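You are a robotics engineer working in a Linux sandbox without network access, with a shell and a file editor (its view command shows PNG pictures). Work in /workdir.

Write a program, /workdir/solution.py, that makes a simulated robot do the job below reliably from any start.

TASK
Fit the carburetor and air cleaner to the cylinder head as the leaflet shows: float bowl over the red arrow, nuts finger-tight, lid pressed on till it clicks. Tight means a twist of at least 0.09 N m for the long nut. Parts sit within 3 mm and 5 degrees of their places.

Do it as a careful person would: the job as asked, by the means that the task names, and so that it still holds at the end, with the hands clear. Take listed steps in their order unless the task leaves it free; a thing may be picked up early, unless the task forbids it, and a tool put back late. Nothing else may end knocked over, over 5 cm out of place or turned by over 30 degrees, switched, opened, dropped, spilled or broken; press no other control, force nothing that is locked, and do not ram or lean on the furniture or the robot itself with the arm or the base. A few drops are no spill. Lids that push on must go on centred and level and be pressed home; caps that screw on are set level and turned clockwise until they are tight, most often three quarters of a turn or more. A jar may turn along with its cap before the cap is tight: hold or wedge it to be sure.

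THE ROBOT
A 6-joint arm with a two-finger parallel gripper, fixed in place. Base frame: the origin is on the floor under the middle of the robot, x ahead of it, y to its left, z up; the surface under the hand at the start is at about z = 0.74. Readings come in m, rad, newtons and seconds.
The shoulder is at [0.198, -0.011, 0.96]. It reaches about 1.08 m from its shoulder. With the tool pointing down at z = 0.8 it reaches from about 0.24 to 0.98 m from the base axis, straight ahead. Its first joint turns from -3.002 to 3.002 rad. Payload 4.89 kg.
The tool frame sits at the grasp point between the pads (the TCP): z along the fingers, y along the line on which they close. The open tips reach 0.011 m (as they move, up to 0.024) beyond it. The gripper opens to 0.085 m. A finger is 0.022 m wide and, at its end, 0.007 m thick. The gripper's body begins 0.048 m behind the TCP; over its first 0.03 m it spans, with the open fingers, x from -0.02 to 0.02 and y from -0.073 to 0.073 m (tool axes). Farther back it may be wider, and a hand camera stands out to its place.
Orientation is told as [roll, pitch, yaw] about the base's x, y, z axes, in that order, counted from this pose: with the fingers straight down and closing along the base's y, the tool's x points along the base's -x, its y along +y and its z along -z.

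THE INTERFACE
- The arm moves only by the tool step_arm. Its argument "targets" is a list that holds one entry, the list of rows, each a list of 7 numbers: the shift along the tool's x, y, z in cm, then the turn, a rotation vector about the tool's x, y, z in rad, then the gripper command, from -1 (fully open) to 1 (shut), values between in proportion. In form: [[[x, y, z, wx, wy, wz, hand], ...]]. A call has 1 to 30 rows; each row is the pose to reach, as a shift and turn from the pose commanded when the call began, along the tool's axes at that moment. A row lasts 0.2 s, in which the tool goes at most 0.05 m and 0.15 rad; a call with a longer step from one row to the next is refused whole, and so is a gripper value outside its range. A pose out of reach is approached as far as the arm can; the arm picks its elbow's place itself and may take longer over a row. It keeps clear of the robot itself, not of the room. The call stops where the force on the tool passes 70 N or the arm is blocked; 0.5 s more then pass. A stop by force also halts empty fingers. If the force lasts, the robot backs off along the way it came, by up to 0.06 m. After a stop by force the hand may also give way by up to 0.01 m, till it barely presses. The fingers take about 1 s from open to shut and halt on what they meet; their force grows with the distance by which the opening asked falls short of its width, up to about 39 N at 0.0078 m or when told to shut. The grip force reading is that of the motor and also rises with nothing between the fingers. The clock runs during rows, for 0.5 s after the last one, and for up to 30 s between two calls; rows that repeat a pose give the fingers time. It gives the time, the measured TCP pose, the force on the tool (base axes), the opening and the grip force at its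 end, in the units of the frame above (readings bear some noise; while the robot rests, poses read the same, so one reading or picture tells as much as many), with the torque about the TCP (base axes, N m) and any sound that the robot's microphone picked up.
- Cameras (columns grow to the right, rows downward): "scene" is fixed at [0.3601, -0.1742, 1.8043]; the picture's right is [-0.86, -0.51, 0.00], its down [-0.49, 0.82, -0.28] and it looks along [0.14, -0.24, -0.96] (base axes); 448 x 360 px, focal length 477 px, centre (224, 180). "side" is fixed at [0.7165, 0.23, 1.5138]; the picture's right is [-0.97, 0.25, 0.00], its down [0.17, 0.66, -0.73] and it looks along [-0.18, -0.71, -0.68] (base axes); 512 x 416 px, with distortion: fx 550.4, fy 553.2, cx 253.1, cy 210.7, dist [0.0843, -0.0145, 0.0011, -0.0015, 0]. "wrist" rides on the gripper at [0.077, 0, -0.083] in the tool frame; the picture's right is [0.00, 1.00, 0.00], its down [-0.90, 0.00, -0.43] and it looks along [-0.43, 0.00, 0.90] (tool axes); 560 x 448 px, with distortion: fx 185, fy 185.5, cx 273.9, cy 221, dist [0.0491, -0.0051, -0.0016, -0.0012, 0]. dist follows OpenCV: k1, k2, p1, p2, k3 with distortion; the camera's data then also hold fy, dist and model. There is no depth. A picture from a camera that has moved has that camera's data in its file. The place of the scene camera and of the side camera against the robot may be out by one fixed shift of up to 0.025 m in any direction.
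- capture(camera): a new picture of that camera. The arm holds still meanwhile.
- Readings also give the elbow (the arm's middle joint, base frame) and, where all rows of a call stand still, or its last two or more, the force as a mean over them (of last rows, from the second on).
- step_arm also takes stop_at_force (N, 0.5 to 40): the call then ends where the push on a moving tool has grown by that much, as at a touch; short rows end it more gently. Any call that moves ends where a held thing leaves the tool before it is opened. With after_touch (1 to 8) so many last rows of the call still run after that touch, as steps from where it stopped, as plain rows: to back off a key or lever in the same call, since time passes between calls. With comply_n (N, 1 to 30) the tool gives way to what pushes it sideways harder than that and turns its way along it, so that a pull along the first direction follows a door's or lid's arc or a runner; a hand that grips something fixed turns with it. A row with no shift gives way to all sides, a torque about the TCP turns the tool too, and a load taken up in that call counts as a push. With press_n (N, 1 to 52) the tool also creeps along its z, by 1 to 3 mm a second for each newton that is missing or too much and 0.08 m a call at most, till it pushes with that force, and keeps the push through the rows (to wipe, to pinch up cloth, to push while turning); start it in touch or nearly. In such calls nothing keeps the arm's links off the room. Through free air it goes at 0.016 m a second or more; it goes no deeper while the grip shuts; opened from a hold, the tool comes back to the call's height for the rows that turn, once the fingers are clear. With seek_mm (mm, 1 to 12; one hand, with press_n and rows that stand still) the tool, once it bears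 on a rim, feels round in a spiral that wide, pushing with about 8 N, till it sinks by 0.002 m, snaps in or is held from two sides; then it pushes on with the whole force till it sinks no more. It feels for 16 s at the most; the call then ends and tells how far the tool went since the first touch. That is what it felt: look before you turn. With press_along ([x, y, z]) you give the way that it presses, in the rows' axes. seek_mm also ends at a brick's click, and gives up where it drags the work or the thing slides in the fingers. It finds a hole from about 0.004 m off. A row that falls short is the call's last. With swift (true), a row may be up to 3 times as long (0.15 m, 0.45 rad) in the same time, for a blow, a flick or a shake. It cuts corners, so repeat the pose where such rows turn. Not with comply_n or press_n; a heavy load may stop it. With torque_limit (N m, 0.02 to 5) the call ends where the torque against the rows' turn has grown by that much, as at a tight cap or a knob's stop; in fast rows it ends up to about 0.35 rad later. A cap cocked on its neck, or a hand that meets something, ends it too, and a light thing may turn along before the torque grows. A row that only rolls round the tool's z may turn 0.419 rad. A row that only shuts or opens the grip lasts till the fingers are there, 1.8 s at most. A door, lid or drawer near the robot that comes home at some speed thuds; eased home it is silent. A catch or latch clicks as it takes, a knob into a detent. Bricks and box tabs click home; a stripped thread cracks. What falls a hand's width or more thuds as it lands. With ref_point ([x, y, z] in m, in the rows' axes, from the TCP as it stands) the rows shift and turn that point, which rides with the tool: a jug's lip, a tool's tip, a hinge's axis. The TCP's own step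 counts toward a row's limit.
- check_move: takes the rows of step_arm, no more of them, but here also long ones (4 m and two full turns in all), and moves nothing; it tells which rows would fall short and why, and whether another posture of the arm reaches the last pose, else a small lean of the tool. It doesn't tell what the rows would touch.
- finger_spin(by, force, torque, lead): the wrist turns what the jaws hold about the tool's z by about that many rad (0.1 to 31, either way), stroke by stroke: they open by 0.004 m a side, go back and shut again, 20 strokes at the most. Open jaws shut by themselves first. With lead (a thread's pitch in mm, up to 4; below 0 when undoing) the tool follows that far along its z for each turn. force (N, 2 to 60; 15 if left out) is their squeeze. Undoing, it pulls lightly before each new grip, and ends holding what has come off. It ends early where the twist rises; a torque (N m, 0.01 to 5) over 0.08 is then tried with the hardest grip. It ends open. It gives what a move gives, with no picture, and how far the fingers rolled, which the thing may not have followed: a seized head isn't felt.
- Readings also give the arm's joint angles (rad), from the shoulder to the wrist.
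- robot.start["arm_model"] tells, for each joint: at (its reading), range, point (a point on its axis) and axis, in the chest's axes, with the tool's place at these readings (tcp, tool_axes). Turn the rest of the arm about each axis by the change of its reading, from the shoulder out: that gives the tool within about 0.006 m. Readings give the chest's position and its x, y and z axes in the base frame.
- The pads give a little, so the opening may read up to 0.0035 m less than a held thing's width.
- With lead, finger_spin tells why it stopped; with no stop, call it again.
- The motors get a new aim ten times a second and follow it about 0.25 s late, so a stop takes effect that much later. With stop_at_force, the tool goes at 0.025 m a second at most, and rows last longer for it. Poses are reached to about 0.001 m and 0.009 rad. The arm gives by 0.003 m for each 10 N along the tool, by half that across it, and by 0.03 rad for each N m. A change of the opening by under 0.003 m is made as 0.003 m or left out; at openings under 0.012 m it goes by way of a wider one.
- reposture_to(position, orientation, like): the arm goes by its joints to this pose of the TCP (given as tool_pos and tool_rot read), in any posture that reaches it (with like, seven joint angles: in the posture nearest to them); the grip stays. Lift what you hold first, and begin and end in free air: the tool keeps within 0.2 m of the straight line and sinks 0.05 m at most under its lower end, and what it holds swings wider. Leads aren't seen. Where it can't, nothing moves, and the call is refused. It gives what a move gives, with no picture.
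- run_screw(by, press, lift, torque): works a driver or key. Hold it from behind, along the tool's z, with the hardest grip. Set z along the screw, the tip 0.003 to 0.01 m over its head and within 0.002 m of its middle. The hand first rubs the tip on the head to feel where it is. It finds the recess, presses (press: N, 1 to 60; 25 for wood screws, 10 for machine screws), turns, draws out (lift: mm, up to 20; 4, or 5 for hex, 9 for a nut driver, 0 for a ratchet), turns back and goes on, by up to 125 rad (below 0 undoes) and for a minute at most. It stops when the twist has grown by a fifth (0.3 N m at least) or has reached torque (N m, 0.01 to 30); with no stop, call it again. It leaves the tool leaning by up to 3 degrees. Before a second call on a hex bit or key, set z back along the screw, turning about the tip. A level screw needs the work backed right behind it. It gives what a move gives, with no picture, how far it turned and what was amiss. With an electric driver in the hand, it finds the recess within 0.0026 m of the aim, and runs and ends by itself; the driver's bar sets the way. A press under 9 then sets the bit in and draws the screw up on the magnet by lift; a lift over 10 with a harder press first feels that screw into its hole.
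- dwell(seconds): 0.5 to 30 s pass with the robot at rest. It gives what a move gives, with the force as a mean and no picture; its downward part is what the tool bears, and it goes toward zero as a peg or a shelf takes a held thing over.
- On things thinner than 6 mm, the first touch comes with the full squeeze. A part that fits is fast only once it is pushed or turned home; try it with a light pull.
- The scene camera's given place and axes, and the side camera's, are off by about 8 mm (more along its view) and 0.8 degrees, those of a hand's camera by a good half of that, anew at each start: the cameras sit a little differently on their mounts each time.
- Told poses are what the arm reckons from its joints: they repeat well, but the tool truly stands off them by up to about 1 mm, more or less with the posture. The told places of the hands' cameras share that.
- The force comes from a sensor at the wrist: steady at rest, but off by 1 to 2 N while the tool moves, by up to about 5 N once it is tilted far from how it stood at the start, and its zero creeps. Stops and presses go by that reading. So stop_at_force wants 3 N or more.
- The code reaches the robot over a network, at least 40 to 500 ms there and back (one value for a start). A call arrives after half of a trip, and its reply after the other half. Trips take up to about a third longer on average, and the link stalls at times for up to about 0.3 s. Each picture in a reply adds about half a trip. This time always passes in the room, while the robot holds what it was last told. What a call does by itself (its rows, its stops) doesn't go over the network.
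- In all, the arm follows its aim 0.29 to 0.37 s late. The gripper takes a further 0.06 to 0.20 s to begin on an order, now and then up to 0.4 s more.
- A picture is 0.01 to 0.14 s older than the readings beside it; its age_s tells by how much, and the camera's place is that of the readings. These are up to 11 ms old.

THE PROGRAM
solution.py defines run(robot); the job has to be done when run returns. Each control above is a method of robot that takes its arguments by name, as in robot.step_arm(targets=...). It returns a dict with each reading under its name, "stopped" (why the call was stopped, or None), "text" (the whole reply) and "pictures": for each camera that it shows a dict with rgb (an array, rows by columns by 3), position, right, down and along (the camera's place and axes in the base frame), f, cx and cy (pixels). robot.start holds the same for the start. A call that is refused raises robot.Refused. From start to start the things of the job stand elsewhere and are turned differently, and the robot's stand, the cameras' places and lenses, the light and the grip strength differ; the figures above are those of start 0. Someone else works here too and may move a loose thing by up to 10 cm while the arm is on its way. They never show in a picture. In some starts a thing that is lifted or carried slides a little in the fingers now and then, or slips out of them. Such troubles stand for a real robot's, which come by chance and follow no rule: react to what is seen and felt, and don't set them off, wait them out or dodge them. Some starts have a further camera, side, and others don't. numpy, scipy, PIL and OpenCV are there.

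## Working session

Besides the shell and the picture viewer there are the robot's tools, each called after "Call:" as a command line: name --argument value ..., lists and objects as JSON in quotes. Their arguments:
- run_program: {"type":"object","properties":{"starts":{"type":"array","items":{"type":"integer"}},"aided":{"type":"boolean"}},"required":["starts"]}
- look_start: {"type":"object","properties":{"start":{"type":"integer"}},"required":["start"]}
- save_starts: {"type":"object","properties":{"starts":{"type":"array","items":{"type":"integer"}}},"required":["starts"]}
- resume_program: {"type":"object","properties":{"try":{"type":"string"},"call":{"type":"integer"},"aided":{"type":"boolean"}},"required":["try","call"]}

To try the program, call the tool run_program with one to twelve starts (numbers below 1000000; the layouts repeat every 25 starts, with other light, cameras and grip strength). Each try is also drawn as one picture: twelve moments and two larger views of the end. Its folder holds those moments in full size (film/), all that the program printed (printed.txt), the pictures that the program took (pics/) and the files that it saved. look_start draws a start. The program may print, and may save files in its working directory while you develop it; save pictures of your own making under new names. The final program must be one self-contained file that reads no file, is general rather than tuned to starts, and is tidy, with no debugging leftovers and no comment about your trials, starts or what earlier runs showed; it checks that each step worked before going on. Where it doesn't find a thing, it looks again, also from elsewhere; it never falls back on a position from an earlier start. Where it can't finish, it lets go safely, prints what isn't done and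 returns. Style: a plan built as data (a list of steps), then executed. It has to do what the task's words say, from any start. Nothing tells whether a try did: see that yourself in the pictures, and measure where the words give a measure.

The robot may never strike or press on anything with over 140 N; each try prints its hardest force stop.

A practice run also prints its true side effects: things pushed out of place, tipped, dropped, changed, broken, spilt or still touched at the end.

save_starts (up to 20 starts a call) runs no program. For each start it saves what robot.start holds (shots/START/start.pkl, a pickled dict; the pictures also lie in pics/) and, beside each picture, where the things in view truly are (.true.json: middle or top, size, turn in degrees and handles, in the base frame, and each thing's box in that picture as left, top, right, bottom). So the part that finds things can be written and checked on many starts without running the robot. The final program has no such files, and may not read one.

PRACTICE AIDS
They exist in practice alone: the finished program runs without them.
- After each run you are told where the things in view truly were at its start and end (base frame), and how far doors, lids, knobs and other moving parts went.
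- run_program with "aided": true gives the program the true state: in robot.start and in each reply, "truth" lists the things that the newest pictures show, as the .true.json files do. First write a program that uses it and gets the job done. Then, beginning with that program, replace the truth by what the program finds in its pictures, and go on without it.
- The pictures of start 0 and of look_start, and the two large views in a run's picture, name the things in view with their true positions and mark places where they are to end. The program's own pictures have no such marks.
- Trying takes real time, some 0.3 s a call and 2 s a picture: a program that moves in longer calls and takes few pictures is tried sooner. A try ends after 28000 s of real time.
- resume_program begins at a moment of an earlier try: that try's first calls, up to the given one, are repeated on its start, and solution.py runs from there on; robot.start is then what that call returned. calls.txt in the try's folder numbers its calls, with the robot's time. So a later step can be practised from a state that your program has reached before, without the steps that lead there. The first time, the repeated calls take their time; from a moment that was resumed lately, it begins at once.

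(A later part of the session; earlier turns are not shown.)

```bash
cd /workdir && cat dev/build.sh && cat dev/dbg.py && cat src/a_head.py src/e_arm.py
```

```text
#!/bin/bash
cd /workdir; if [ "$1" = final ]; then cat src/[a-z]_*.py > solution.py; else cat src/[a-z]_*.py dev/dbg.py "$@" > solution.py; fi; python3 -m py_compile solution.py && wc -l solution.py


# ---- dev logging
import pickle,time as _t
np.set_printoptions(precision=3,suppress=True,linewidth=200)
_L=open('dbg.txt','w'); _S={'n':0,'job':None,'pics':[]}
def dbg(*a): print(f"[{_S['job'].hand.reply['time_s']:.0f}s p{_S['n']}]",*a,file=_L,flush=True)
def pp(p): return 'None' if p is None else f'{np.round(p.p*1000,1)} rv{np.round(turn_of(p.R),3)}'
def _wrap(cls,name,after):
    f=getattr(cls,name) if cls else globals()[name]
    def g(*a,**k):
        try: r=f(*a,**k)
        except Trouble as e: dbg('  !!',name,e); raise
        after(r,*a,**k); return r
    setattr(cls,name,g) if cls else globals().__setitem__(name,g)
def _init(r,j,robot): _S['job']=j
_wrap(Job,'__init__',_init)
def _look(v,h):
    _S['n']+=1; _S['pics'].append((h.pose.p,h.pose.R,h.opening)); j=_S['job']
    pickle.dump(dict(pics=_S['pics'],fix=h.fix,z=j.z,bench=j.bench,head=j.head and (j.head.p,j.head.R)),open('dbg.pkl','wb'))
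_wrap(Hand,'look',_look)
def _note(r,h,reply):
    if _S['job'] and (reply.get('stopped') or 'heard' in reply['text'] or 'rolled' in reply['text']):
        dbg('    reply:',(reply.get('stopped') or '')[:60],reply.get('heard',''),reply.get('fingers rolled',''),np.round(h.pose.p*1000,1),reply['contact_force'],h.opening)
_wrap(Hand,'note',_note)
_wrap(Hand,'grip',lambda r,h,o:dbg('   grip',round(o,4),'->',h.opening,h.reply['finger_force'],h.reply['contact_force']))
_wrap(None,'likeness',lambda r,m,g,v,b,s:dbg('      like',m.name,len(v),f'{r[1]:.2f} col {colour_match(m,r[0],v,b):.2f}',pp(r[0]),'d',np.round((r[0].p-g.p)*1000,1),f'{r[0].gap_to(g)[1]:.3f}'))
_wrap(Job,'survey',lambda r,j:dbg('SURVEY',j.hand.fix*1000,j.z,pp(j.head),len(j.fixed),'missing',[s.model.name for s in PLAN if s not in j.places]))
def _ch(r,j,s,p,must_fit=False):
    if not must_fit: dbg('  choose',s.model.name,pp(p),r and (r.fits,round(r.cost,2),round(r.width,4),'lean',round(lean_of(r.tool),2)))
_wrap(Job,'choose',_ch)
_wrap(Job,'free_place',lambda r,j,s,h:dbg('  free place',pp(r)))
_wrap(Job,'measure_hold',lambda r,j:dbg('   hold',pp(r)))
_wrap(Job,'seated',lambda r,j,s,*a:dbg('  SEATED' if r else '  NOT SEATED',s.model.name,pp(j.head.inverse()@j.places[s]@(NUT_LYING if s.model is NUT else Pose.flat((0,0,0),0)))))
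_wrap(Job,'let_go',lambda r,j,s:dbg('  let go',s.model.name,pp(j.head.inverse()@j.places[s])))
for _n in ('take','set_on','set_down','find','travel','tighten','press'): _wrap(Job,_n,lambda *a,**k:None)
"""Fits the carburetor and air cleaner to the cylinder head, in the order of the leaflet.

The hand camera is calibrated on the grain of the bench.  Edge models of the parts are then
found in its pictures.  PLAN lists the steps; each one looks at its part just before taking it,
measures it in the fingers, fits it, and checks the result.

Lengths are in metres, except in the part models, which are drawn in millimetres.  The frame of
a part has its origin in the middle of its underside, x along the two studs and the red arrow
toward -y.
"""
from dataclasses import dataclass
from itertools import product

import cv2
import numpy as np
from scipy.optimize import least_squares
from scipy.spatial.transform import Rotation

MM = 0.001
BENCH_Z = 0.74
UP = np.array([0.0, 0.0, 1.0])
DOWN_AXES = np.diag([-1.0, 1.0, -1.0])      # the tool's axes at orientation [0, 0, 0]
CAMERA_IN_TOOL = np.array([0.077, 0.0, -0.083])


class Trouble(Exception):
    """A step did not work."""


# ---------------------------------------------------------------- geometry

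def turn(vector):
    return Rotation.from_rotvec(vector).as_matrix()


def turn_z(angle):
    return turn(UP * angle)


def turn_of(matrix):
    return Rotation.from_matrix(matrix).as_rotvec()


def heading(angle):
    return np.array([np.cos(angle), np.sin(angle), 0.0])


def bearing(vector):
    return float(np.arctan2(vector[1], vector[0]))


def wrap(angle, period=2 * np.pi):
    return (angle + period / 2) % period - period / 2


def unit(vectors):
    return vectors / np.maximum(np.linalg.norm(vectors, axis=-1, keepdims=True), 1e-12)


def at_height(point, z):
    return np.array([point[0], point[1], z])


def tool_axes(yaw, lean=0.0):
    """Fingers down, then leaned so that they point along the heading `yaw`, away from the camera."""
    return turn_z(yaw) @ turn([0.0, -lean, 0.0]) @ DOWN_AXES


@dataclass
class Pose:
    p: np.ndarray
    R: np.ndarray

    @staticmethod
    def flat(point, yaw):
        return Pose(np.array(point, float), turn_z(yaw))

    def __call__(self, points):
        return np.asarray(points) @ self.R.T + self.p

    def __matmul__(self, other):
        return Pose(self(other.p), self.R @ other.R)

    def inverse(self):
        return Pose(-self.R.T @ self.p, self.R.T)

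    def shifted(self, by):
        return Pose(self.p + by, self.R)

    def gap_to(self, other):
        """The distance and the angle between two poses."""
        return np.linalg.norm(other.p - self.p), np.linalg.norm(turn_of(self.R.T @ other.R))

    def near(self, other, distance, angle):
        return bool(np.all(np.array(self.gap_to(other)) < (distance, angle)))

    @property
    def yaw(self):
        return bearing(self.R[:, 0])

    @property
    def tilt(self):
        return float(np.arccos(np.clip(self.R[2, 2], -1, 1)))


HALF_TURN = Pose.flat((0, 0, 0), np.pi)


def lean_of(tool):
    return float(np.arccos(np.clip(-tool.R[2, 2], -1, 1)))


def tip_reach(opening):
    """How far the fingertips stand out beyond the TCP."""
    return float(np.interp(opening, [0.015, 0.03, 0.045, 0.06, 0.072, 0.085],
                           [0.0243, 0.0237, 0.0221, 0.0191, 0.0159, 0.0113]))


# ---------------------------------------------------------------- the arm

SHOULDER = np.array([0.06, 0.0, 0.96])
FULL_OPENING = 0.085


def posture(tool):
    """The arm at a tool pose: its first joint's angle, its last joint's, and its two wrist centres."""
    wrist = tool.p - 0.242 * tool.R[:, 2]
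    swing = bearing(wrist - SHOULDER) - np.arcsin(0.134 / max(np.hypot(*(wrist - SHOULDER)[:2]), 0.135))
    beside = heading(swing + np.pi / 2)
    ahead = unit(np.cross(tool.R[:, 2], beside))
    roll = np.arctan2(np.cross(-ahead, tool.R[:, 0]) @ tool.R[:, 2], -ahead @ tool.R[:, 0])
    return swing, roll, wrist, wrist - 0.1 * ahead - 0.134 * beside


def reachable(tool):
    _, roll, _, forearm_end = posture(tool)
    return 0.22 < np.linalg.norm(forearm_end - SHOULDER) < 0.811 and abs(roll) < 2.98


def lean_and_twist(tool):
    """Splits the tool's orientation into a turn about the vertical and a lean that follows it."""
    lean = unit(np.cross(-UP, tool.R[:, 2])) * lean_of(tool)
    return lean, bearing((turn(-lean) @ tool.R @ DOWN_AXES)[:, 0])


def way(start, goal, pace):
    """Poses along the straight line, turning the way round that the last joint allows."""
    (lean_a, twist_a), (lean_b, twist_b) = lean_and_twist(start), lean_and_twist(goal)
    (swing_a, roll_a, *_), (swing_b, roll_b, *_) = posture(start), posture(goal)
    twist = (swing_b - swing_a) - (roll_b - roll_a)
    twist += wrap(twist_b - twist_a - twist)
    angle = abs(twist) + np.linalg.norm(lean_b - lean_a)
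    count = int(max(np.linalg.norm(goal.p - start.p) / pace, angle / 0.14) + 0.999) or 1
    return [Pose(start.p + share * (goal.p - start.p),
                 turn(lean_a + share * (lean_b - lean_a)) @ turn_z(twist_a + share * twist) @ DOWN_AXES)
            for share in np.arange(1, count + 1) / count]


class Hand:
    """The robot's controls, in terms of poses in the base frame."""

    def __init__(self, robot):
        self.robot = robot
        self.fix = np.zeros(6)
        self.asked = FULL_OPENING
        self.carrying = False
        self.note(robot.start)

    def note(self, reply):
        self.reply = reply
        axes = Rotation.from_euler("xyz", reply["tool_rot"]).as_matrix() @ DOWN_AXES
        self.pose = Pose(np.array(reply["tool_pos"], float), axes)
        self.opening = reply["grip_width"]

    def follow(self, poses, **options):
        steps = [self.pose.inverse() @ pose for pose in poses]
        rows = [[*map(float, 100 * step.p), *map(float, turn_of(step.R)), float(1 - 2 * self.asked / FULL_OPENING)]
                for step in steps]
        self.note(self.robot.step_arm(targets=[rows], **options))

    def move(self, goal, pace=0.045, touch=None):
        """Goes straight to the goal, by `pace` in each row.  Tells whether a touch stopped it."""
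        options = {"stop_at_force": touch} if touch else {}
        for _ in range(len(way(self.pose, goal, pace)) // 20 + 3):
            self.follow(way(self.pose, goal, pace)[:20], **options)
            why = self.reply["stopped"] or ""
            if "left the tool" in why:
                if self.carrying:
                    raise Trouble("it slipped in the fingers")
            elif why and touch:
                return True
            elif why:
                raise Trouble("the arm met something")
            elif self.pose.near(goal, 0.003, 0.03):
                return False
        raise Trouble("the arm fell short of a pose")

    def creep(self, goal, touch=4):
        """Comes down on the goal in short steps, each of which makes up for the last one's error."""
        for rise in np.arange(self.pose.p[2] - goal.p[2] - 0.002, 0.001, -0.002).tolist() + [0.0]:
            if self.move(goal.shifted(UP * rise), 0.0011, touch):
                return True
        return False

    def rise(self, by):
        self.move(self.pose.shifted(UP * by), 0.012)

    def grip(self, opening):
        self.asked = float(np.clip(opening, 0, FULL_OPENING))
        self.follow([self.pose] * 3)

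    def look(self):
        picture = self.robot.capture(camera="wrist")["pictures"]["wrist"]
        return View(picture, self.fix, self.pose, self.opening)
```

```bash
cd /workdir && cat src/f_plan.py src/g_job.py
```

```text
# ---------------------------------------------------------------- room to move

def finger_balls(opening):
    """Balls (x, y, z, radius) that fill the fingers, in the tool frame."""
    gap, tip = opening / 2 / MM, tip_reach(opening) / MM
    return MM * np.array([(x, side * (gap + radius), tip - back, radius) for side in (-1, 1)
                          for back, radius in ((3.5, 3.7), (11, 4.2), (20, 5), (31, 7))
                          for x in (radius - 11, 0, 11 - radius)])


def body_balls(opening):
    gap, tip = opening / 2 / MM, tip_reach(opening) / MM
    knuckles = [(x, side * y, z, radius) for side in (-1, 1) for x in (-7, 7)
                for y, z, radius in ((gap + 11, tip - 46, 12), (gap / 2 + 30, -42, 13), (58, -62, 14), (20, -62, 14))]
    trunk = [(0, 0, z, 40) for z in (-92, -130, -170, -205)]
    return MM * np.array(knuckles + trunk + [(82, 0, -94, 21), (55, 0, -110, 20), (-46, 0, -66, 18), (-46, 0, -88, 18)])


def clearance(tool, opening, blocks, floor, held=None):
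    """The least distance of arm, hand and held points from the blocks; of all but the fingers from the floor."""
    _, _, wrist, forearm_end = posture(tool)
    fingers, body = finger_balls(opening), body_balls(opening)
    carried = np.zeros((0, 3)) if held is None else tool(held)
    links = np.linspace(wrist, forearm_end, 4)
    centres = np.vstack([tool(body[:, :3]), links, tool(fingers[:, :3]), carried])
    radii = np.concatenate([body[:, 3], [0.058] * 4, fingers[:, 3], np.zeros(len(carried))])
    over_floor = (centres[:, 2] - radii - floor)[:len(body) + 4].min()
    return min([over_floor] + [(piece.distance(centres) - radii).min() for piece in blocks])


def route(start, goal, room):
    """Waypoints up, across and down, as low and as far out as reach and `room(pose)` allow."""
    def raised(pose, z, pull):
        return Pose(at_height(pose.p, max(z, pose.p[2])) - heading(bearing(pose.p - SHOULDER)) * pull, pose.R)

    best, best_room = None, -np.inf
    for z, pull_a, pull_b in product((0.0, 0.86, 0.92, 0.97, 1.02, 1.08), (0, 0.04, 0.1, 0.2), (0, 0.04, 0.1, 0.2)):
        stops = [start, raised(start, z, pull_a), raised(goal, z, pull_b), goal]
        if not (reachable(stops[1]) and reachable(stops[2])) or (z == 0 and not start.near(goal, 0.05, 0.5)):
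            continue
        poses = [pose for a, b in zip(stops, stops[1:]) for pose in way(a, b, 0.02)]
        if all(reachable(pose) for pose in poses if not pose.near(start, 0.01, 0.1)):
            least = min(room(pose) - min(0.025, 0.2 * pose.gap_to(start)[0], 0.2 * pose.gap_to(goal)[0]) for pose in poses)
            if least > best_room:
                best, best_room = stops[1:], least
            if least > 0:
                break
    if best_room < -0.008:
        raise Trouble("there is no clear way for the arm")
    return best


@dataclass
class Grasp:
    tool: Pose                  # in the part's frame
    width: float
    fits: bool
    cost: float

    @property
    def opening(self):
        return min(self.width + 0.014, FULL_OPENING)


def grasps(model, floor):
    """All ways to hold a part that keep the fingers above `floor`, the plainest first.

    The hand may lean about the line on which it closes; to gain reach, that line may slope as well.
    """
    found = []
    for pinch, side, lean, slope in product(model.pinches, (-1, 1), np.radians(np.arange(-60, 61, 7.5)),
                                            np.radians([0, -10, 10, -20, 20])):
        yaw = np.radians(pinch.across) + side * np.pi / 2
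        axes = turn(heading(yaw) * slope) @ tool_axes(yaw, lean)
        width = MM * pinch.width / np.cos(slope)
        touch = MM * np.array(pinch.touch) - UP * width / 2 * abs(np.sin(slope))
        cover = min(MM * pinch.touch[2] - max(MM * pinch.floor, floor), 0.007 if slope else 1)
        sine, cosine = abs(np.sin(lean)), np.cos(lean)
        inward = min(0.011, cover / (2 * sine + 1e-9))
        on_pad = [np.sign(lean) * (0.011 - inward), 0, tip_reach(width) - (cover - inward * sine) / cosine]
        if slope and touch[2] - cover - (width / 2 + 0.015) * abs(np.sin(slope)) < floor:
            continue
        cost = lean ** 2 + 0.1 * (lean > 0) + 0.005 * abs(pinch.touch[0]) + 3 * abs(slope) + 0.5 * bool(slope)
        found.append(Grasp(Pose(touch - axes @ on_pad, axes), width, pinch.fits and not slope, cost))
    return sorted(found, key=lambda grasp: grasp.cost)


def viewpoints(point, distance, swing=0.0):
    """Tool poses from which the hand camera has the point in clear view, the plainest first."""
    sight = np.array([-np.sin(0.25), 0, np.cos(0.25)])
    for farther, lean, share in product((0, 0.05, 0.1, 0.18), (0, 0.25, 0.5), (1, 0.5, 0)):
        axes = tool_axes(bearing(point - SHOULDER) + share * swing, lean)
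        yield Pose(point - axes @ (CAMERA_IN_TOOL + (distance + farther) * sight), axes)


# ---------------------------------------------------------------- the plan

@dataclass(eq=False)
class Step:
    model: Model
    seat: float                 # mm over the bench: where its underside comes to rest when set on
    entry: float                # mm: where its underside meets the studs or the lip that guide it
    x: float = 0.0              # mm along the studs
    on_base: bool = False       # guided by the air cleaner base, not by the studs
    finish: str = ""            # what is done once it is set on


PLAN = [
    Step(PORT_GASKET, PORT_Z, STUD_TIP_Z),
    Step(INSULATOR, 65.5, STUD_TIP_Z),
    Step(CARB_GASKET, 79.5, STUD_TIP_Z),
    Step(CARBURETOR, 81, STUD_TIP_Z),
    Step(SPACER, 133, STUD_TIP_Z),
    Step(BASE, 137, STUD_TIP_Z),
    Step(NUT, 147, STUD_TIP_Z, x=-STUD_X, finish="tighten"),
    Step(NUT, 147, STUD_TIP_Z, x=STUD_X, finish="tighten"),
    Step(FILTER, 141, 149, on_base=True),
    Step(FOAM, 169, 174, on_base=True),
    Step(LID, 145, 149, on_base=True, finish="press"),
]
BASE_STEP = PLAN[5]
FLOOR_Z = 141                   # mm: the floor of the base, on which the nuts and the lid end
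HOVER = 0.045
LIKE = 0.33                     # a likeness above this counts as found
NUT_TORQUE = 0.16


# ---------------------------------------------------------------- the job

class Job:
    def __init__(self, robot):
        self.hand = Hand(robot)
        scene = robot.start["pictures"]["scene"]
        along = np.array(scene["along"])
        self.middle = scene["position"] + along * (BENCH_Z - scene["position"][2]) / along[2]
        self.z = BENCH_Z
        self.bench = None       # its colour
        self.head = None
        self.fixed = []         # blocks of what stays in place
        self.places = {}        # step: where its part was last seen
        self.done = []
        self.hold = None        # (step, pose of its part in the tool frame)
        self.overview = []
        self.area = None        # the outline of the bench's part that the job's things stood on

    # ---- moving

    def blocks(self, without=None):
        return self.fixed + [piece.at(pose) for step, pose in self.places.items() if step is not without
                             for piece in step.model.bulk]

    def fits_in(self, tool, opening, blocks, rise=HOVER):
        return (reachable(tool) and reachable(tool.shifted(UP * rise))
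                and clearance(tool, opening, blocks, self.z + 0.006) > 0.001)

    def travel(self, goal, opening=None):
        hand = self.hand
        step, held = self.hold or (None, None)
        blocks, points = self.blocks(step), held(step.model.points) if step else None
        widest = max(hand.opening, opening or 0)
        stops = route(hand.pose, goal, lambda tool: clearance(tool, widest, blocks, self.z, points))
        for stop in stops:
            if not hand.pose.near(stop, 0.002, 0.02):
                hand.move(stop, 0.03 if step else 0.045)
            hand.asked = opening or hand.asked

    def view(self, point, distance, swing=0.0):
        blocks = self.blocks()
        for tool in viewpoints(point, distance, swing):
            if reachable(tool) and clearance(tool, FULL_OPENING, blocks, self.z) > 0.012:
                self.travel(tool, FULL_OPENING)
                return self.hand.look()
        raise Trouble("there is no place to look from")

    # ---- looking

    def sweep(self, radius, z, offsets, swing=0.0):
        """Pictures from a row of places across the bench."""
        ahead, views = bearing(self.middle), []
        for offset in offsets:
            tool = Pose(heading(ahead) * radius + heading(ahead + np.pi / 2) * offset + UP * z, tool_axes(ahead + swing))
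            if reachable(tool) and clearance(tool, FULL_OPENING, self.blocks(), self.z) > 0.012:
                self.travel(tool, FULL_OPENING)
                views.append(self.hand.look())
        return views

    def whole_bench(self):
        return Sheet(self.middle + heading(bearing(self.middle)) * 0.04, 0.42, 0.7, 0.002, bearing(self.middle))

    def survey(self):
        """Calibrates the hand camera, and finds the head, the leaflet and the parts."""
        hand, ahead = self.hand, bearing(self.middle)
        radius = np.clip(np.hypot(*self.middle[:2]), 0.6, 0.72)
        views = self.sweep(radius, 1.04, (-0.36, -0.18, 0, 0.18, 0.36))
        spot = heading(ahead) * (radius - 0.1) + UP * BENCH_Z
        for swing, lean, height in ((1.45, 0, 0.3), (0, 0.5, 0.34), (-1.45, 0, 0.3), (0, -0.35, 0.32)):
            axes = tool_axes(ahead + swing, lean)
            sight = axes @ [-np.sin(0.3), 0, np.cos(0.3)]
            place = spot + sight * height / sight[2] - axes @ CAMERA_IN_TOOL
            self.travel(Pose(at_height(place, max(place[2], 0.97)), axes))
            views.append(hand.look())
        hand.fix, self.z = calibrate(views[1:4] + views[5:], spot + heading(ahead) * 0.1)
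        for view in views:
            view.correct(hand.fix)
        self.overview, self.bench = views, bench_colour(views[:5], self.middle, self.z)
        sheet = self.whole_bench()
        self.head = self.spot(HEAD, views, sheet)
        if self.head is None:
            self.head = self.spot(HEAD, self.sweep(radius - 0.15, 1.04, (0.4, 0.13, -0.13, -0.4), 0.8), sheet)
        if self.head is None:
            raise Trouble("the cylinder head was not found")
        self.fixed = [piece.at(self.head) for piece in HEAD.bulk]
        for score, pose in search(LEAFLET, views, sheet, self.z, self.bench, 3)[:2]:
            if score > 0.4 and pose.R[:, 1] @ heading(ahead) > 0:
                self.fixed += [piece.at(pose) for piece in LEAFLET.bulk]
        for step in sorted(PLAN, key=lambda step: step.model is NUT):
            self.locate(step, views, sheet)
        self.fixed += [STAND.at(pose) for step, pose in self.places.items() if step.model.rest]
        self.area = cv2.convexHull(np.float32([pose.p[:2] for pose in (self.head, *self.places.values())]))
        close = [self.view(self.head(UP * STUD_TIP_Z * MM), 0.14, swing) for swing in (-1.4, 1.4, 0)]
        self.head, like = likeness(HEAD, self.head, close, self.bench, LYING)
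        if like < LIKE:
            raise Trouble("the cylinder head could not be measured")

    def spot(self, model, views, sheet, avoid=()):
        """The pose of the model on the sheet, or None."""
        found = [(0.0, None)]
        for rest in {model.rest, 0.0}:
            guesses = [guess for _, guess in search(model, views, sheet, self.z + rest, self.bench, 12)
                       if all(piece.distance(guess.p + UP * 0.006) > 0 for piece in avoid)]
            found += [likeness(model, guess, views, self.bench, LYING)[::-1] for guess in guesses[:4]]
        like, pose = max(found, key=lambda entry: entry[0])
        return pose if like > (LIKE if len(views) < 4 else LIKE / 2) else None

    def locate(self, step, views, sheet):
        """Notes where the step's part is on the sheet, as well as pictures from afar can tell."""
        self.places.pop(step, None)
        if step.model is NUT:
            specks = [speck for speck in bright_specks(views, sheet, self.z + 0.009)
                      if all(piece.distance(speck) > 0.008 for piece in self.blocks())]
            pose = Pose.flat(at_height(specks[0], self.z), 0) if specks else None
        else:
            pose = self.spot(step.model, views, sheet)
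        if pose is not None:
            self.places[step] = pose

    def look_closely(self, step, around, radius, swings):
        """Looks for the step's part round a point, and notes its pose."""
        views = [self.view(at_height(around, self.z), 0.13 + radius, swing) for swing in swings]
        others = [piece.at(pose) for other, pose in self.places.items() if other is not step for piece in other.model.bulk]
        pose = self.spot(step.model, views, Sheet(around, radius + 0.07, radius + 0.07, 0.001), others)
        if pose is not None:
            self.places[step] = pose
        return pose is not None

    def find(self, step):
        """Looks where the part was last seen, then round about, then all over the bench."""
        if step in self.places:
            around = self.places[step].p
            if self.look_closely(step, around, 0.02, (0,)) or self.look_closely(step, around, 0.1, (-1.2, 0, 1.2)):
                return
        for radius, z, swing in ((0.72, 0.98, 0.0), (0.5, 0.98, 0.0), (0.62, 1.04, 1.2)):
            self.locate(step, self.sweep(radius, z, np.arange(-0.54, 0.55, 0.18), swing), self.whole_bench())
            if step in self.places and self.look_closely(step, self.places[step].p, 0.02, (0.8, 0)):
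                return
        raise Trouble("it was not found")

    def measure_hold(self):
        """Measures how the part sits in the fingers."""
        (step, held), hand = self.hold, self.hand
        views = [hand.look()]
        pose, like = likeness(step.model, hand.pose @ held, views, self.bench, LOOSE)
        if like < 0.55:
            pads = UP * (tip_reach(hand.opening) - 0.004)
            for x, z, angle in product((0, -0.005, 0.005), (0, 0.005), (0, -0.25, 0.25)):
                slide = Pose(pads + [x, 0, z], turn([0, angle, 0])) @ Pose.flat(-pads, 0)
                other = likeness(step.model, hand.pose @ slide @ held, views, self.bench, LOOSE)
                pose, like = max((pose, like), other, key=lambda entry: entry[1])
        if like < LIKE:
            raise Trouble("it is not seen in the fingers")
        self.hold = step, hand.pose.inverse() @ pose
        return self.hold[1]

    # ---- choosing

    def seat(self, step, z=None):
        frame = self.head
        if step.on_base:
            frame = Pose.flat(at_height(self.places[BASE_STEP].p, self.head.p[2]), self.places[BASE_STEP].yaw)
        return frame @ Pose.flat(MM * np.array([step.x, 0, z or step.seat]), 0)

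    def goals(self, step):
        """The poses in which the part is in its place."""
        if step.model is NUT:
            return [self.seat(step) @ Pose.flat((0, 0, 0), yaw) @ NUT_LYING.inverse() for yaw in np.arange(24) * np.pi / 12]
        return [self.seat(step), self.seat(step) @ HALF_TURN][:1 + step.model.symmetric]

    def release_pose(self, step, goal, held):
        """As low as the hand can bring the part, before its fingers meet the stack or its palm the studs."""
        tool, fingers = goal @ held.inverse(), finger_balls(self.hand.opening)
        lowest = (tool(fingers[:, :3])[:, 2] - fingers[:, 3]).min()
        stack = self.head.p[2] + MM * (FLOOR_Z if step.finish else step.seat)
        return tool.shifted(UP * max(0, stack + 0.0007 - lowest, self.head.p[2] + MM * (STUD_TIP_Z - 30) - tool.p[2]))

    def best_goal(self, step, held, opening):
        """The cost and the pose of the best way to set on a part that is held like this, or None."""
        blocks, found = self.blocks(step), []
        for goal in self.goals(step):
            tool = self.release_pose(step, goal, held)
            rise = (goal @ held.inverse()).p[2] + MM * (self.clear_height(step) - step.seat) - tool.p[2]
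            if (lean_of(tool) < (1.3 if step.model is NUT else 0.56)
                    and self.fits_in(tool.shifted(UP * 0.002), opening, blocks, rise)):
                found.append((0.4 * lean_of(tool) ** 2 + 0.02 * abs(posture(tool)[1]), goal))
        return min(found, key=lambda entry: entry[0], default=None)

    def clear_height(self, step):
        """In mm: the height at which the part's underside passes over all that is on the head."""
        tops = [self.places[other](other.model.points)[:, 2].max() for other in self.done]
        return max([STUD_TIP_Z] + [(top - self.head.p[2]) / MM for top in tops]) + 12

    def choose(self, step, pose, must_fit=False):
        """The best grasp on the part at this pose: one that can set it on, else one that can move it."""
        blocks, best = self.blocks(step), (np.inf, None)
        for grasp in grasps(step.model, self.z + 0.0006 - pose.p[2]):
            if grasp.cost > best[0]:
                break
            if (grasp.fits or not must_fit) and self.fits_in(pose @ grasp.tool, grasp.opening, blocks):
                goal = grasp.fits and self.best_goal(step, grasp.tool.inverse(), grasp.opening)
                if goal or not must_fit:
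                    cost = grasp.cost + (goal[0] if goal else 2.0)
                    best = min(best, (cost, Grasp(grasp.tool, grasp.width, bool(goal), cost)), key=lambda entry: entry[0])
        return best[1]

    def free_place(self, step, held):
        """A bare place on the bench where the part can be set down, and taken well from there."""
        here, blocks = self.hand.pose @ held, self.blocks(step)
        points = Sheet(self.middle, 0.5, 0.5, 0.03)
        points = points.point(points.cells, self.z).reshape(-1, 3)
        size = np.linalg.norm(step.model.points[:, :2], axis=1).max() + 0.02
        for point in points[np.argsort(np.linalg.norm(points - here.p, axis=1))]:
            if (not 0.4 < np.hypot(*(point - SHOULDER)[:2]) < 0.84
                    or cv2.pointPolygonTest(self.area, tuple(map(float, point[:2])), True) < -0.03
                    or any(piece.distance(point) < size for piece in blocks)):
                continue
            disc = Sheet(point, size, size, 0.008)
            colours = colours_at(disc.point(disc.cells, self.z).reshape(-1, 3), self.overview, self.bench)
            if not len(colours) or np.mean(np.any(np.abs(colours) > (0.55, 0.16, 0.16), 1)) > 0.03:
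                continue
            for turned in sorted(np.radians(np.arange(-180, 180, 30)), key=abs):
                pose = Pose.flat(point, here.yaw + turned)
                if self.fits_in(pose @ held.inverse(), FULL_OPENING, blocks):
                    grasp = self.choose(step, pose, must_fit=True)
                    if grasp and grasp.cost < (0.9 if step.model is NUT else 0.1):
                        return pose
        raise Trouble("there is no free place to set it down")

    # ---- handling

    def still_there(self, step, distance, angle):
        """Looks at the part from where the hand is, and tells whether it lies as it was noted."""
        before = self.places[step]
        pose, like = likeness(step.model, before, [self.hand.look()], self.bench, LYING)
        if like > LIKE:
            self.places[step] = pose
        return like > LIKE and pose.near(before, distance, angle)

    def take(self, step):
        hand = self.hand
        self.find(step)
        grasp = self.choose(step, self.places[step])
        if grasp is None:
            raise Trouble("it cannot be reached")
        self.travel((self.places[step] @ grasp.tool).shifted(UP * HOVER), grasp.opening)
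        if not self.still_there(step, 0.006, 0.15):
            raise Trouble("it is no longer where it was seen")
        tool = self.places[step] @ grasp.tool
        touched = hand.move(tool.shifted(UP * 0.006), 0.004, touch=5) or hand.creep(tool)
        if (touched and hand.pose.p[2] > tool.p[2] + 0.002) or not self.still_there(step, 0.003, 0.1):
            raise Trouble("it is no longer where it was seen")
        hand.grip(grasp.width - step.model.squeeze)
        self.hold, hand.carrying = (step, hand.pose.inverse() @ self.places[step]), True
        hand.rise(HOVER)
        self.measure_hold()
        return grasp

    def let_go(self, step):
        hand = self.hand
        self.places[step] = hand.pose @ self.hold[1]
        self.hold, hand.carrying = None, False
        hand.grip(hand.opening + step.model.squeeze + 0.007)

    def set_down(self, step):
        """Puts the held part on a free place of the bench."""
        hand = self.hand
        place = self.free_place(step, self.hold[1])
        self.travel((place @ self.hold[1].inverse()).shifted(UP * HOVER))
        tool = place @ self.measure_hold().inverse()
        if not hand.move(tool.shifted(UP * 0.005), 0.004, touch=4):
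            hand.creep(tool.shifted(-UP * 0.001), touch=3)
        self.let_go(step)
        hand.rise(HOVER)

    def set_on(self, step, opening):
        """Brings the held part over its place, feels it onto its guides, lowers it and lets go."""
        hand = self.hand
        choice = self.best_goal(step, self.hold[1], opening)
        if choice is None:
            raise Trouble("it sits badly in the fingers")
        goal = choice[1]

        def tool_at(z, aside=0.0):
            return goal.shifted(UP * MM * (z - step.seat) + aside) @ self.hold[1].inverse()

        self.travel(tool_at(self.clear_height(step)))
        for along, across in MM * np.array([(0, 0), (0, 0), (1, 0), (-1, 0), (0, 1), (0, -1), (2, 0), (-2, 0), (0, 2), (0, -2)]):
            self.measure_hold()
            sideways = heading(bearing(hand.pose.R[:, 1]))
            aside = across * sideways + along * np.cross(UP, sideways)
            hand.move(Pose(at_height(tool_at(0, aside).p, max(hand.pose.p[2], tool_at(step.entry + 8).p[2])), tool_at(0).R))
            touched = hand.move(tool_at(step.entry + 8, aside), 0.002, touch=4) or hand.creep(tool_at(step.entry - 3, aside))
            if not touched or hand.pose.p[2] < tool_at(step.entry - 2).p[2]:
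                break
            hand.move(tool_at(self.clear_height(step), aside), 0.005)
        else:
            raise Trouble("it does not go on")
        lowest = self.release_pose(step, goal, self.hold[1]).p[2]
        for stop_short in (0.004, 0.0, 0.0):
            if hand.pose.p[2] > lowest + stop_short + 0.001:
                hand.move(Pose(at_height(hand.pose.p, lowest + stop_short), hand.pose.R), 0.002 if stop_short else 0.001, touch=5)
        self.let_go(step)
        hand.rise(max(0.03, self.head.p[2] + MM * (self.clear_height(step) + 30) - hand.pose.p[2]))

    def seated(self, step, z=None):
        """Looks whether the part is in its place, and notes its pose."""
        expected = min(self.goals(step), key=lambda goal: goal.gap_to(self.places[step])[1])
        expected = expected.shifted(UP * MM * ((z or step.seat) - step.seat))
        self.places[step] = expected
        top = max(expected(step.model.points)[:, 2].max(), self.head.p[2] + MM * STUD_TIP_Z)
        views = [self.view(at_height(expected.p, top), 0.14, swing) for swing in (0.0, 1.2)]
        pose, like = likeness(step.model, expected, views, self.bench, LOOSE)
        if like > LIKE:
            self.places[step] = pose
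        return like > LIKE and pose.near(expected, 0.0025, 0.06)

    def tighten(self, step):
        hand = self.hand
        nut = self.places[step] @ NUT_LYING
        ahead = bearing(nut.p - SHOULDER)
        tool = Pose(self.seat(step)(UP * (0.008 + tip_reach(0.012))), tool_axes(ahead + wrap(nut.yaw - ahead, np.pi / 3)))
        self.travel(tool.shifted(UP * 0.025), 0.024)
        hand.move(tool.shifted(UP * 0.008), 0.004, touch=5)
        hand.creep(tool)
        for _ in range(6):
            hand.note(hand.robot.finger_spin(by=31, torque=NUT_TORQUE, lead=1.0))
            hand.asked = hand.opening
            if "twist" in hand.reply["text"]:
                break
        else:
            raise Trouble("it does not get tight")
        hand.grip(0.024)
        hand.rise(0.035)

    def press(self, step):
        hand = self.hand
        top = self.places[step](UP * step.model.points[:, 2].max())
        tool = Pose(top + UP * tip_reach(0.03), tool_axes(self.head.yaw + np.pi / 2))
        self.travel(tool.shifted(UP * 0.02), 0.03)
        hand.move(tool.shifted(-UP * 0.008), 0.001, touch=4)
        for force in (20, 35, 50, 52):
            hand.follow([hand.pose] * 10, press_n=force)
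            if "heard" in hand.reply["text"]:
                break
        else:
            hand.rise(0.04)
            raise Trouble("it does not click")
        hand.rise(0.04)

    def carry_out(self, step):
        grasp = self.take(step)
        if not grasp.fits:
            self.set_down(step)
            return False
        self.set_on(step, grasp.opening)
        if not self.seated(step) and not step.finish == "press":
            raise Trouble("it is not in its place")
        if step.finish:
            getattr(self, step.finish)(step)
        return True

    def recover(self, step):
        """Gets the hand empty and clear."""
        hand = self.hand
        if self.hold:
            try:
                self.measure_hold()
                self.set_down(step)
                return
            except Trouble:
                self.let_go(step)
        hand.rise(HOVER)

    def run(self):
        self.survey()
        for step in PLAN:
            for _ in range(8):
                try:
                    if self.carry_out(step):
                        break
                except Trouble as trouble:
                    print(f"{step.model.name}: {trouble}")
                    self.recover(step)
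            else:
                raise Trouble(f"the {step.model.name} could not be fitted")
            self.done.append(step)
            print(f"{step.model.name}: fitted")


def run(robot):
    job = Job(robot)
    try:
        job.run()
    except Trouble as trouble:
        print(f"Stopped: {trouble}.  Not done: {', '.join(step.model.name for step in PLAN if step not in job.done)}.")
```

```bash
cd /workdir && ls runs/015_start16; cat runs/015_start16/dbg.txt | cut -c1-250; cat runs/015_start16/calls.txt | cut -c1-200
```

```text
calls.txt
dbg.pkl
dbg.txt
film
film.png
pics
printed.txt
solution.py
[28s p6]   !! travel the arm fell short of a pose
[28s p6]   !! survey the arm fell short of a pose
1 2.4 s step_arm
2 2.8 s capture
3 4.9 s step_arm
4 5.3 s capture
5 8.1 s step_arm
6 10.1 s step_arm
7 10.5 s capture
8 13.3 s step_arm
9 13.7 s capture
10 15.8 s step_arm
11 16.2 s capture
12 19.6 s step_arm
13 21.7 s step_arm
14 22.2 s capture
15 26.2 s step_arm
16 27.4 s step_arm
17 28.5 s step_arm
```

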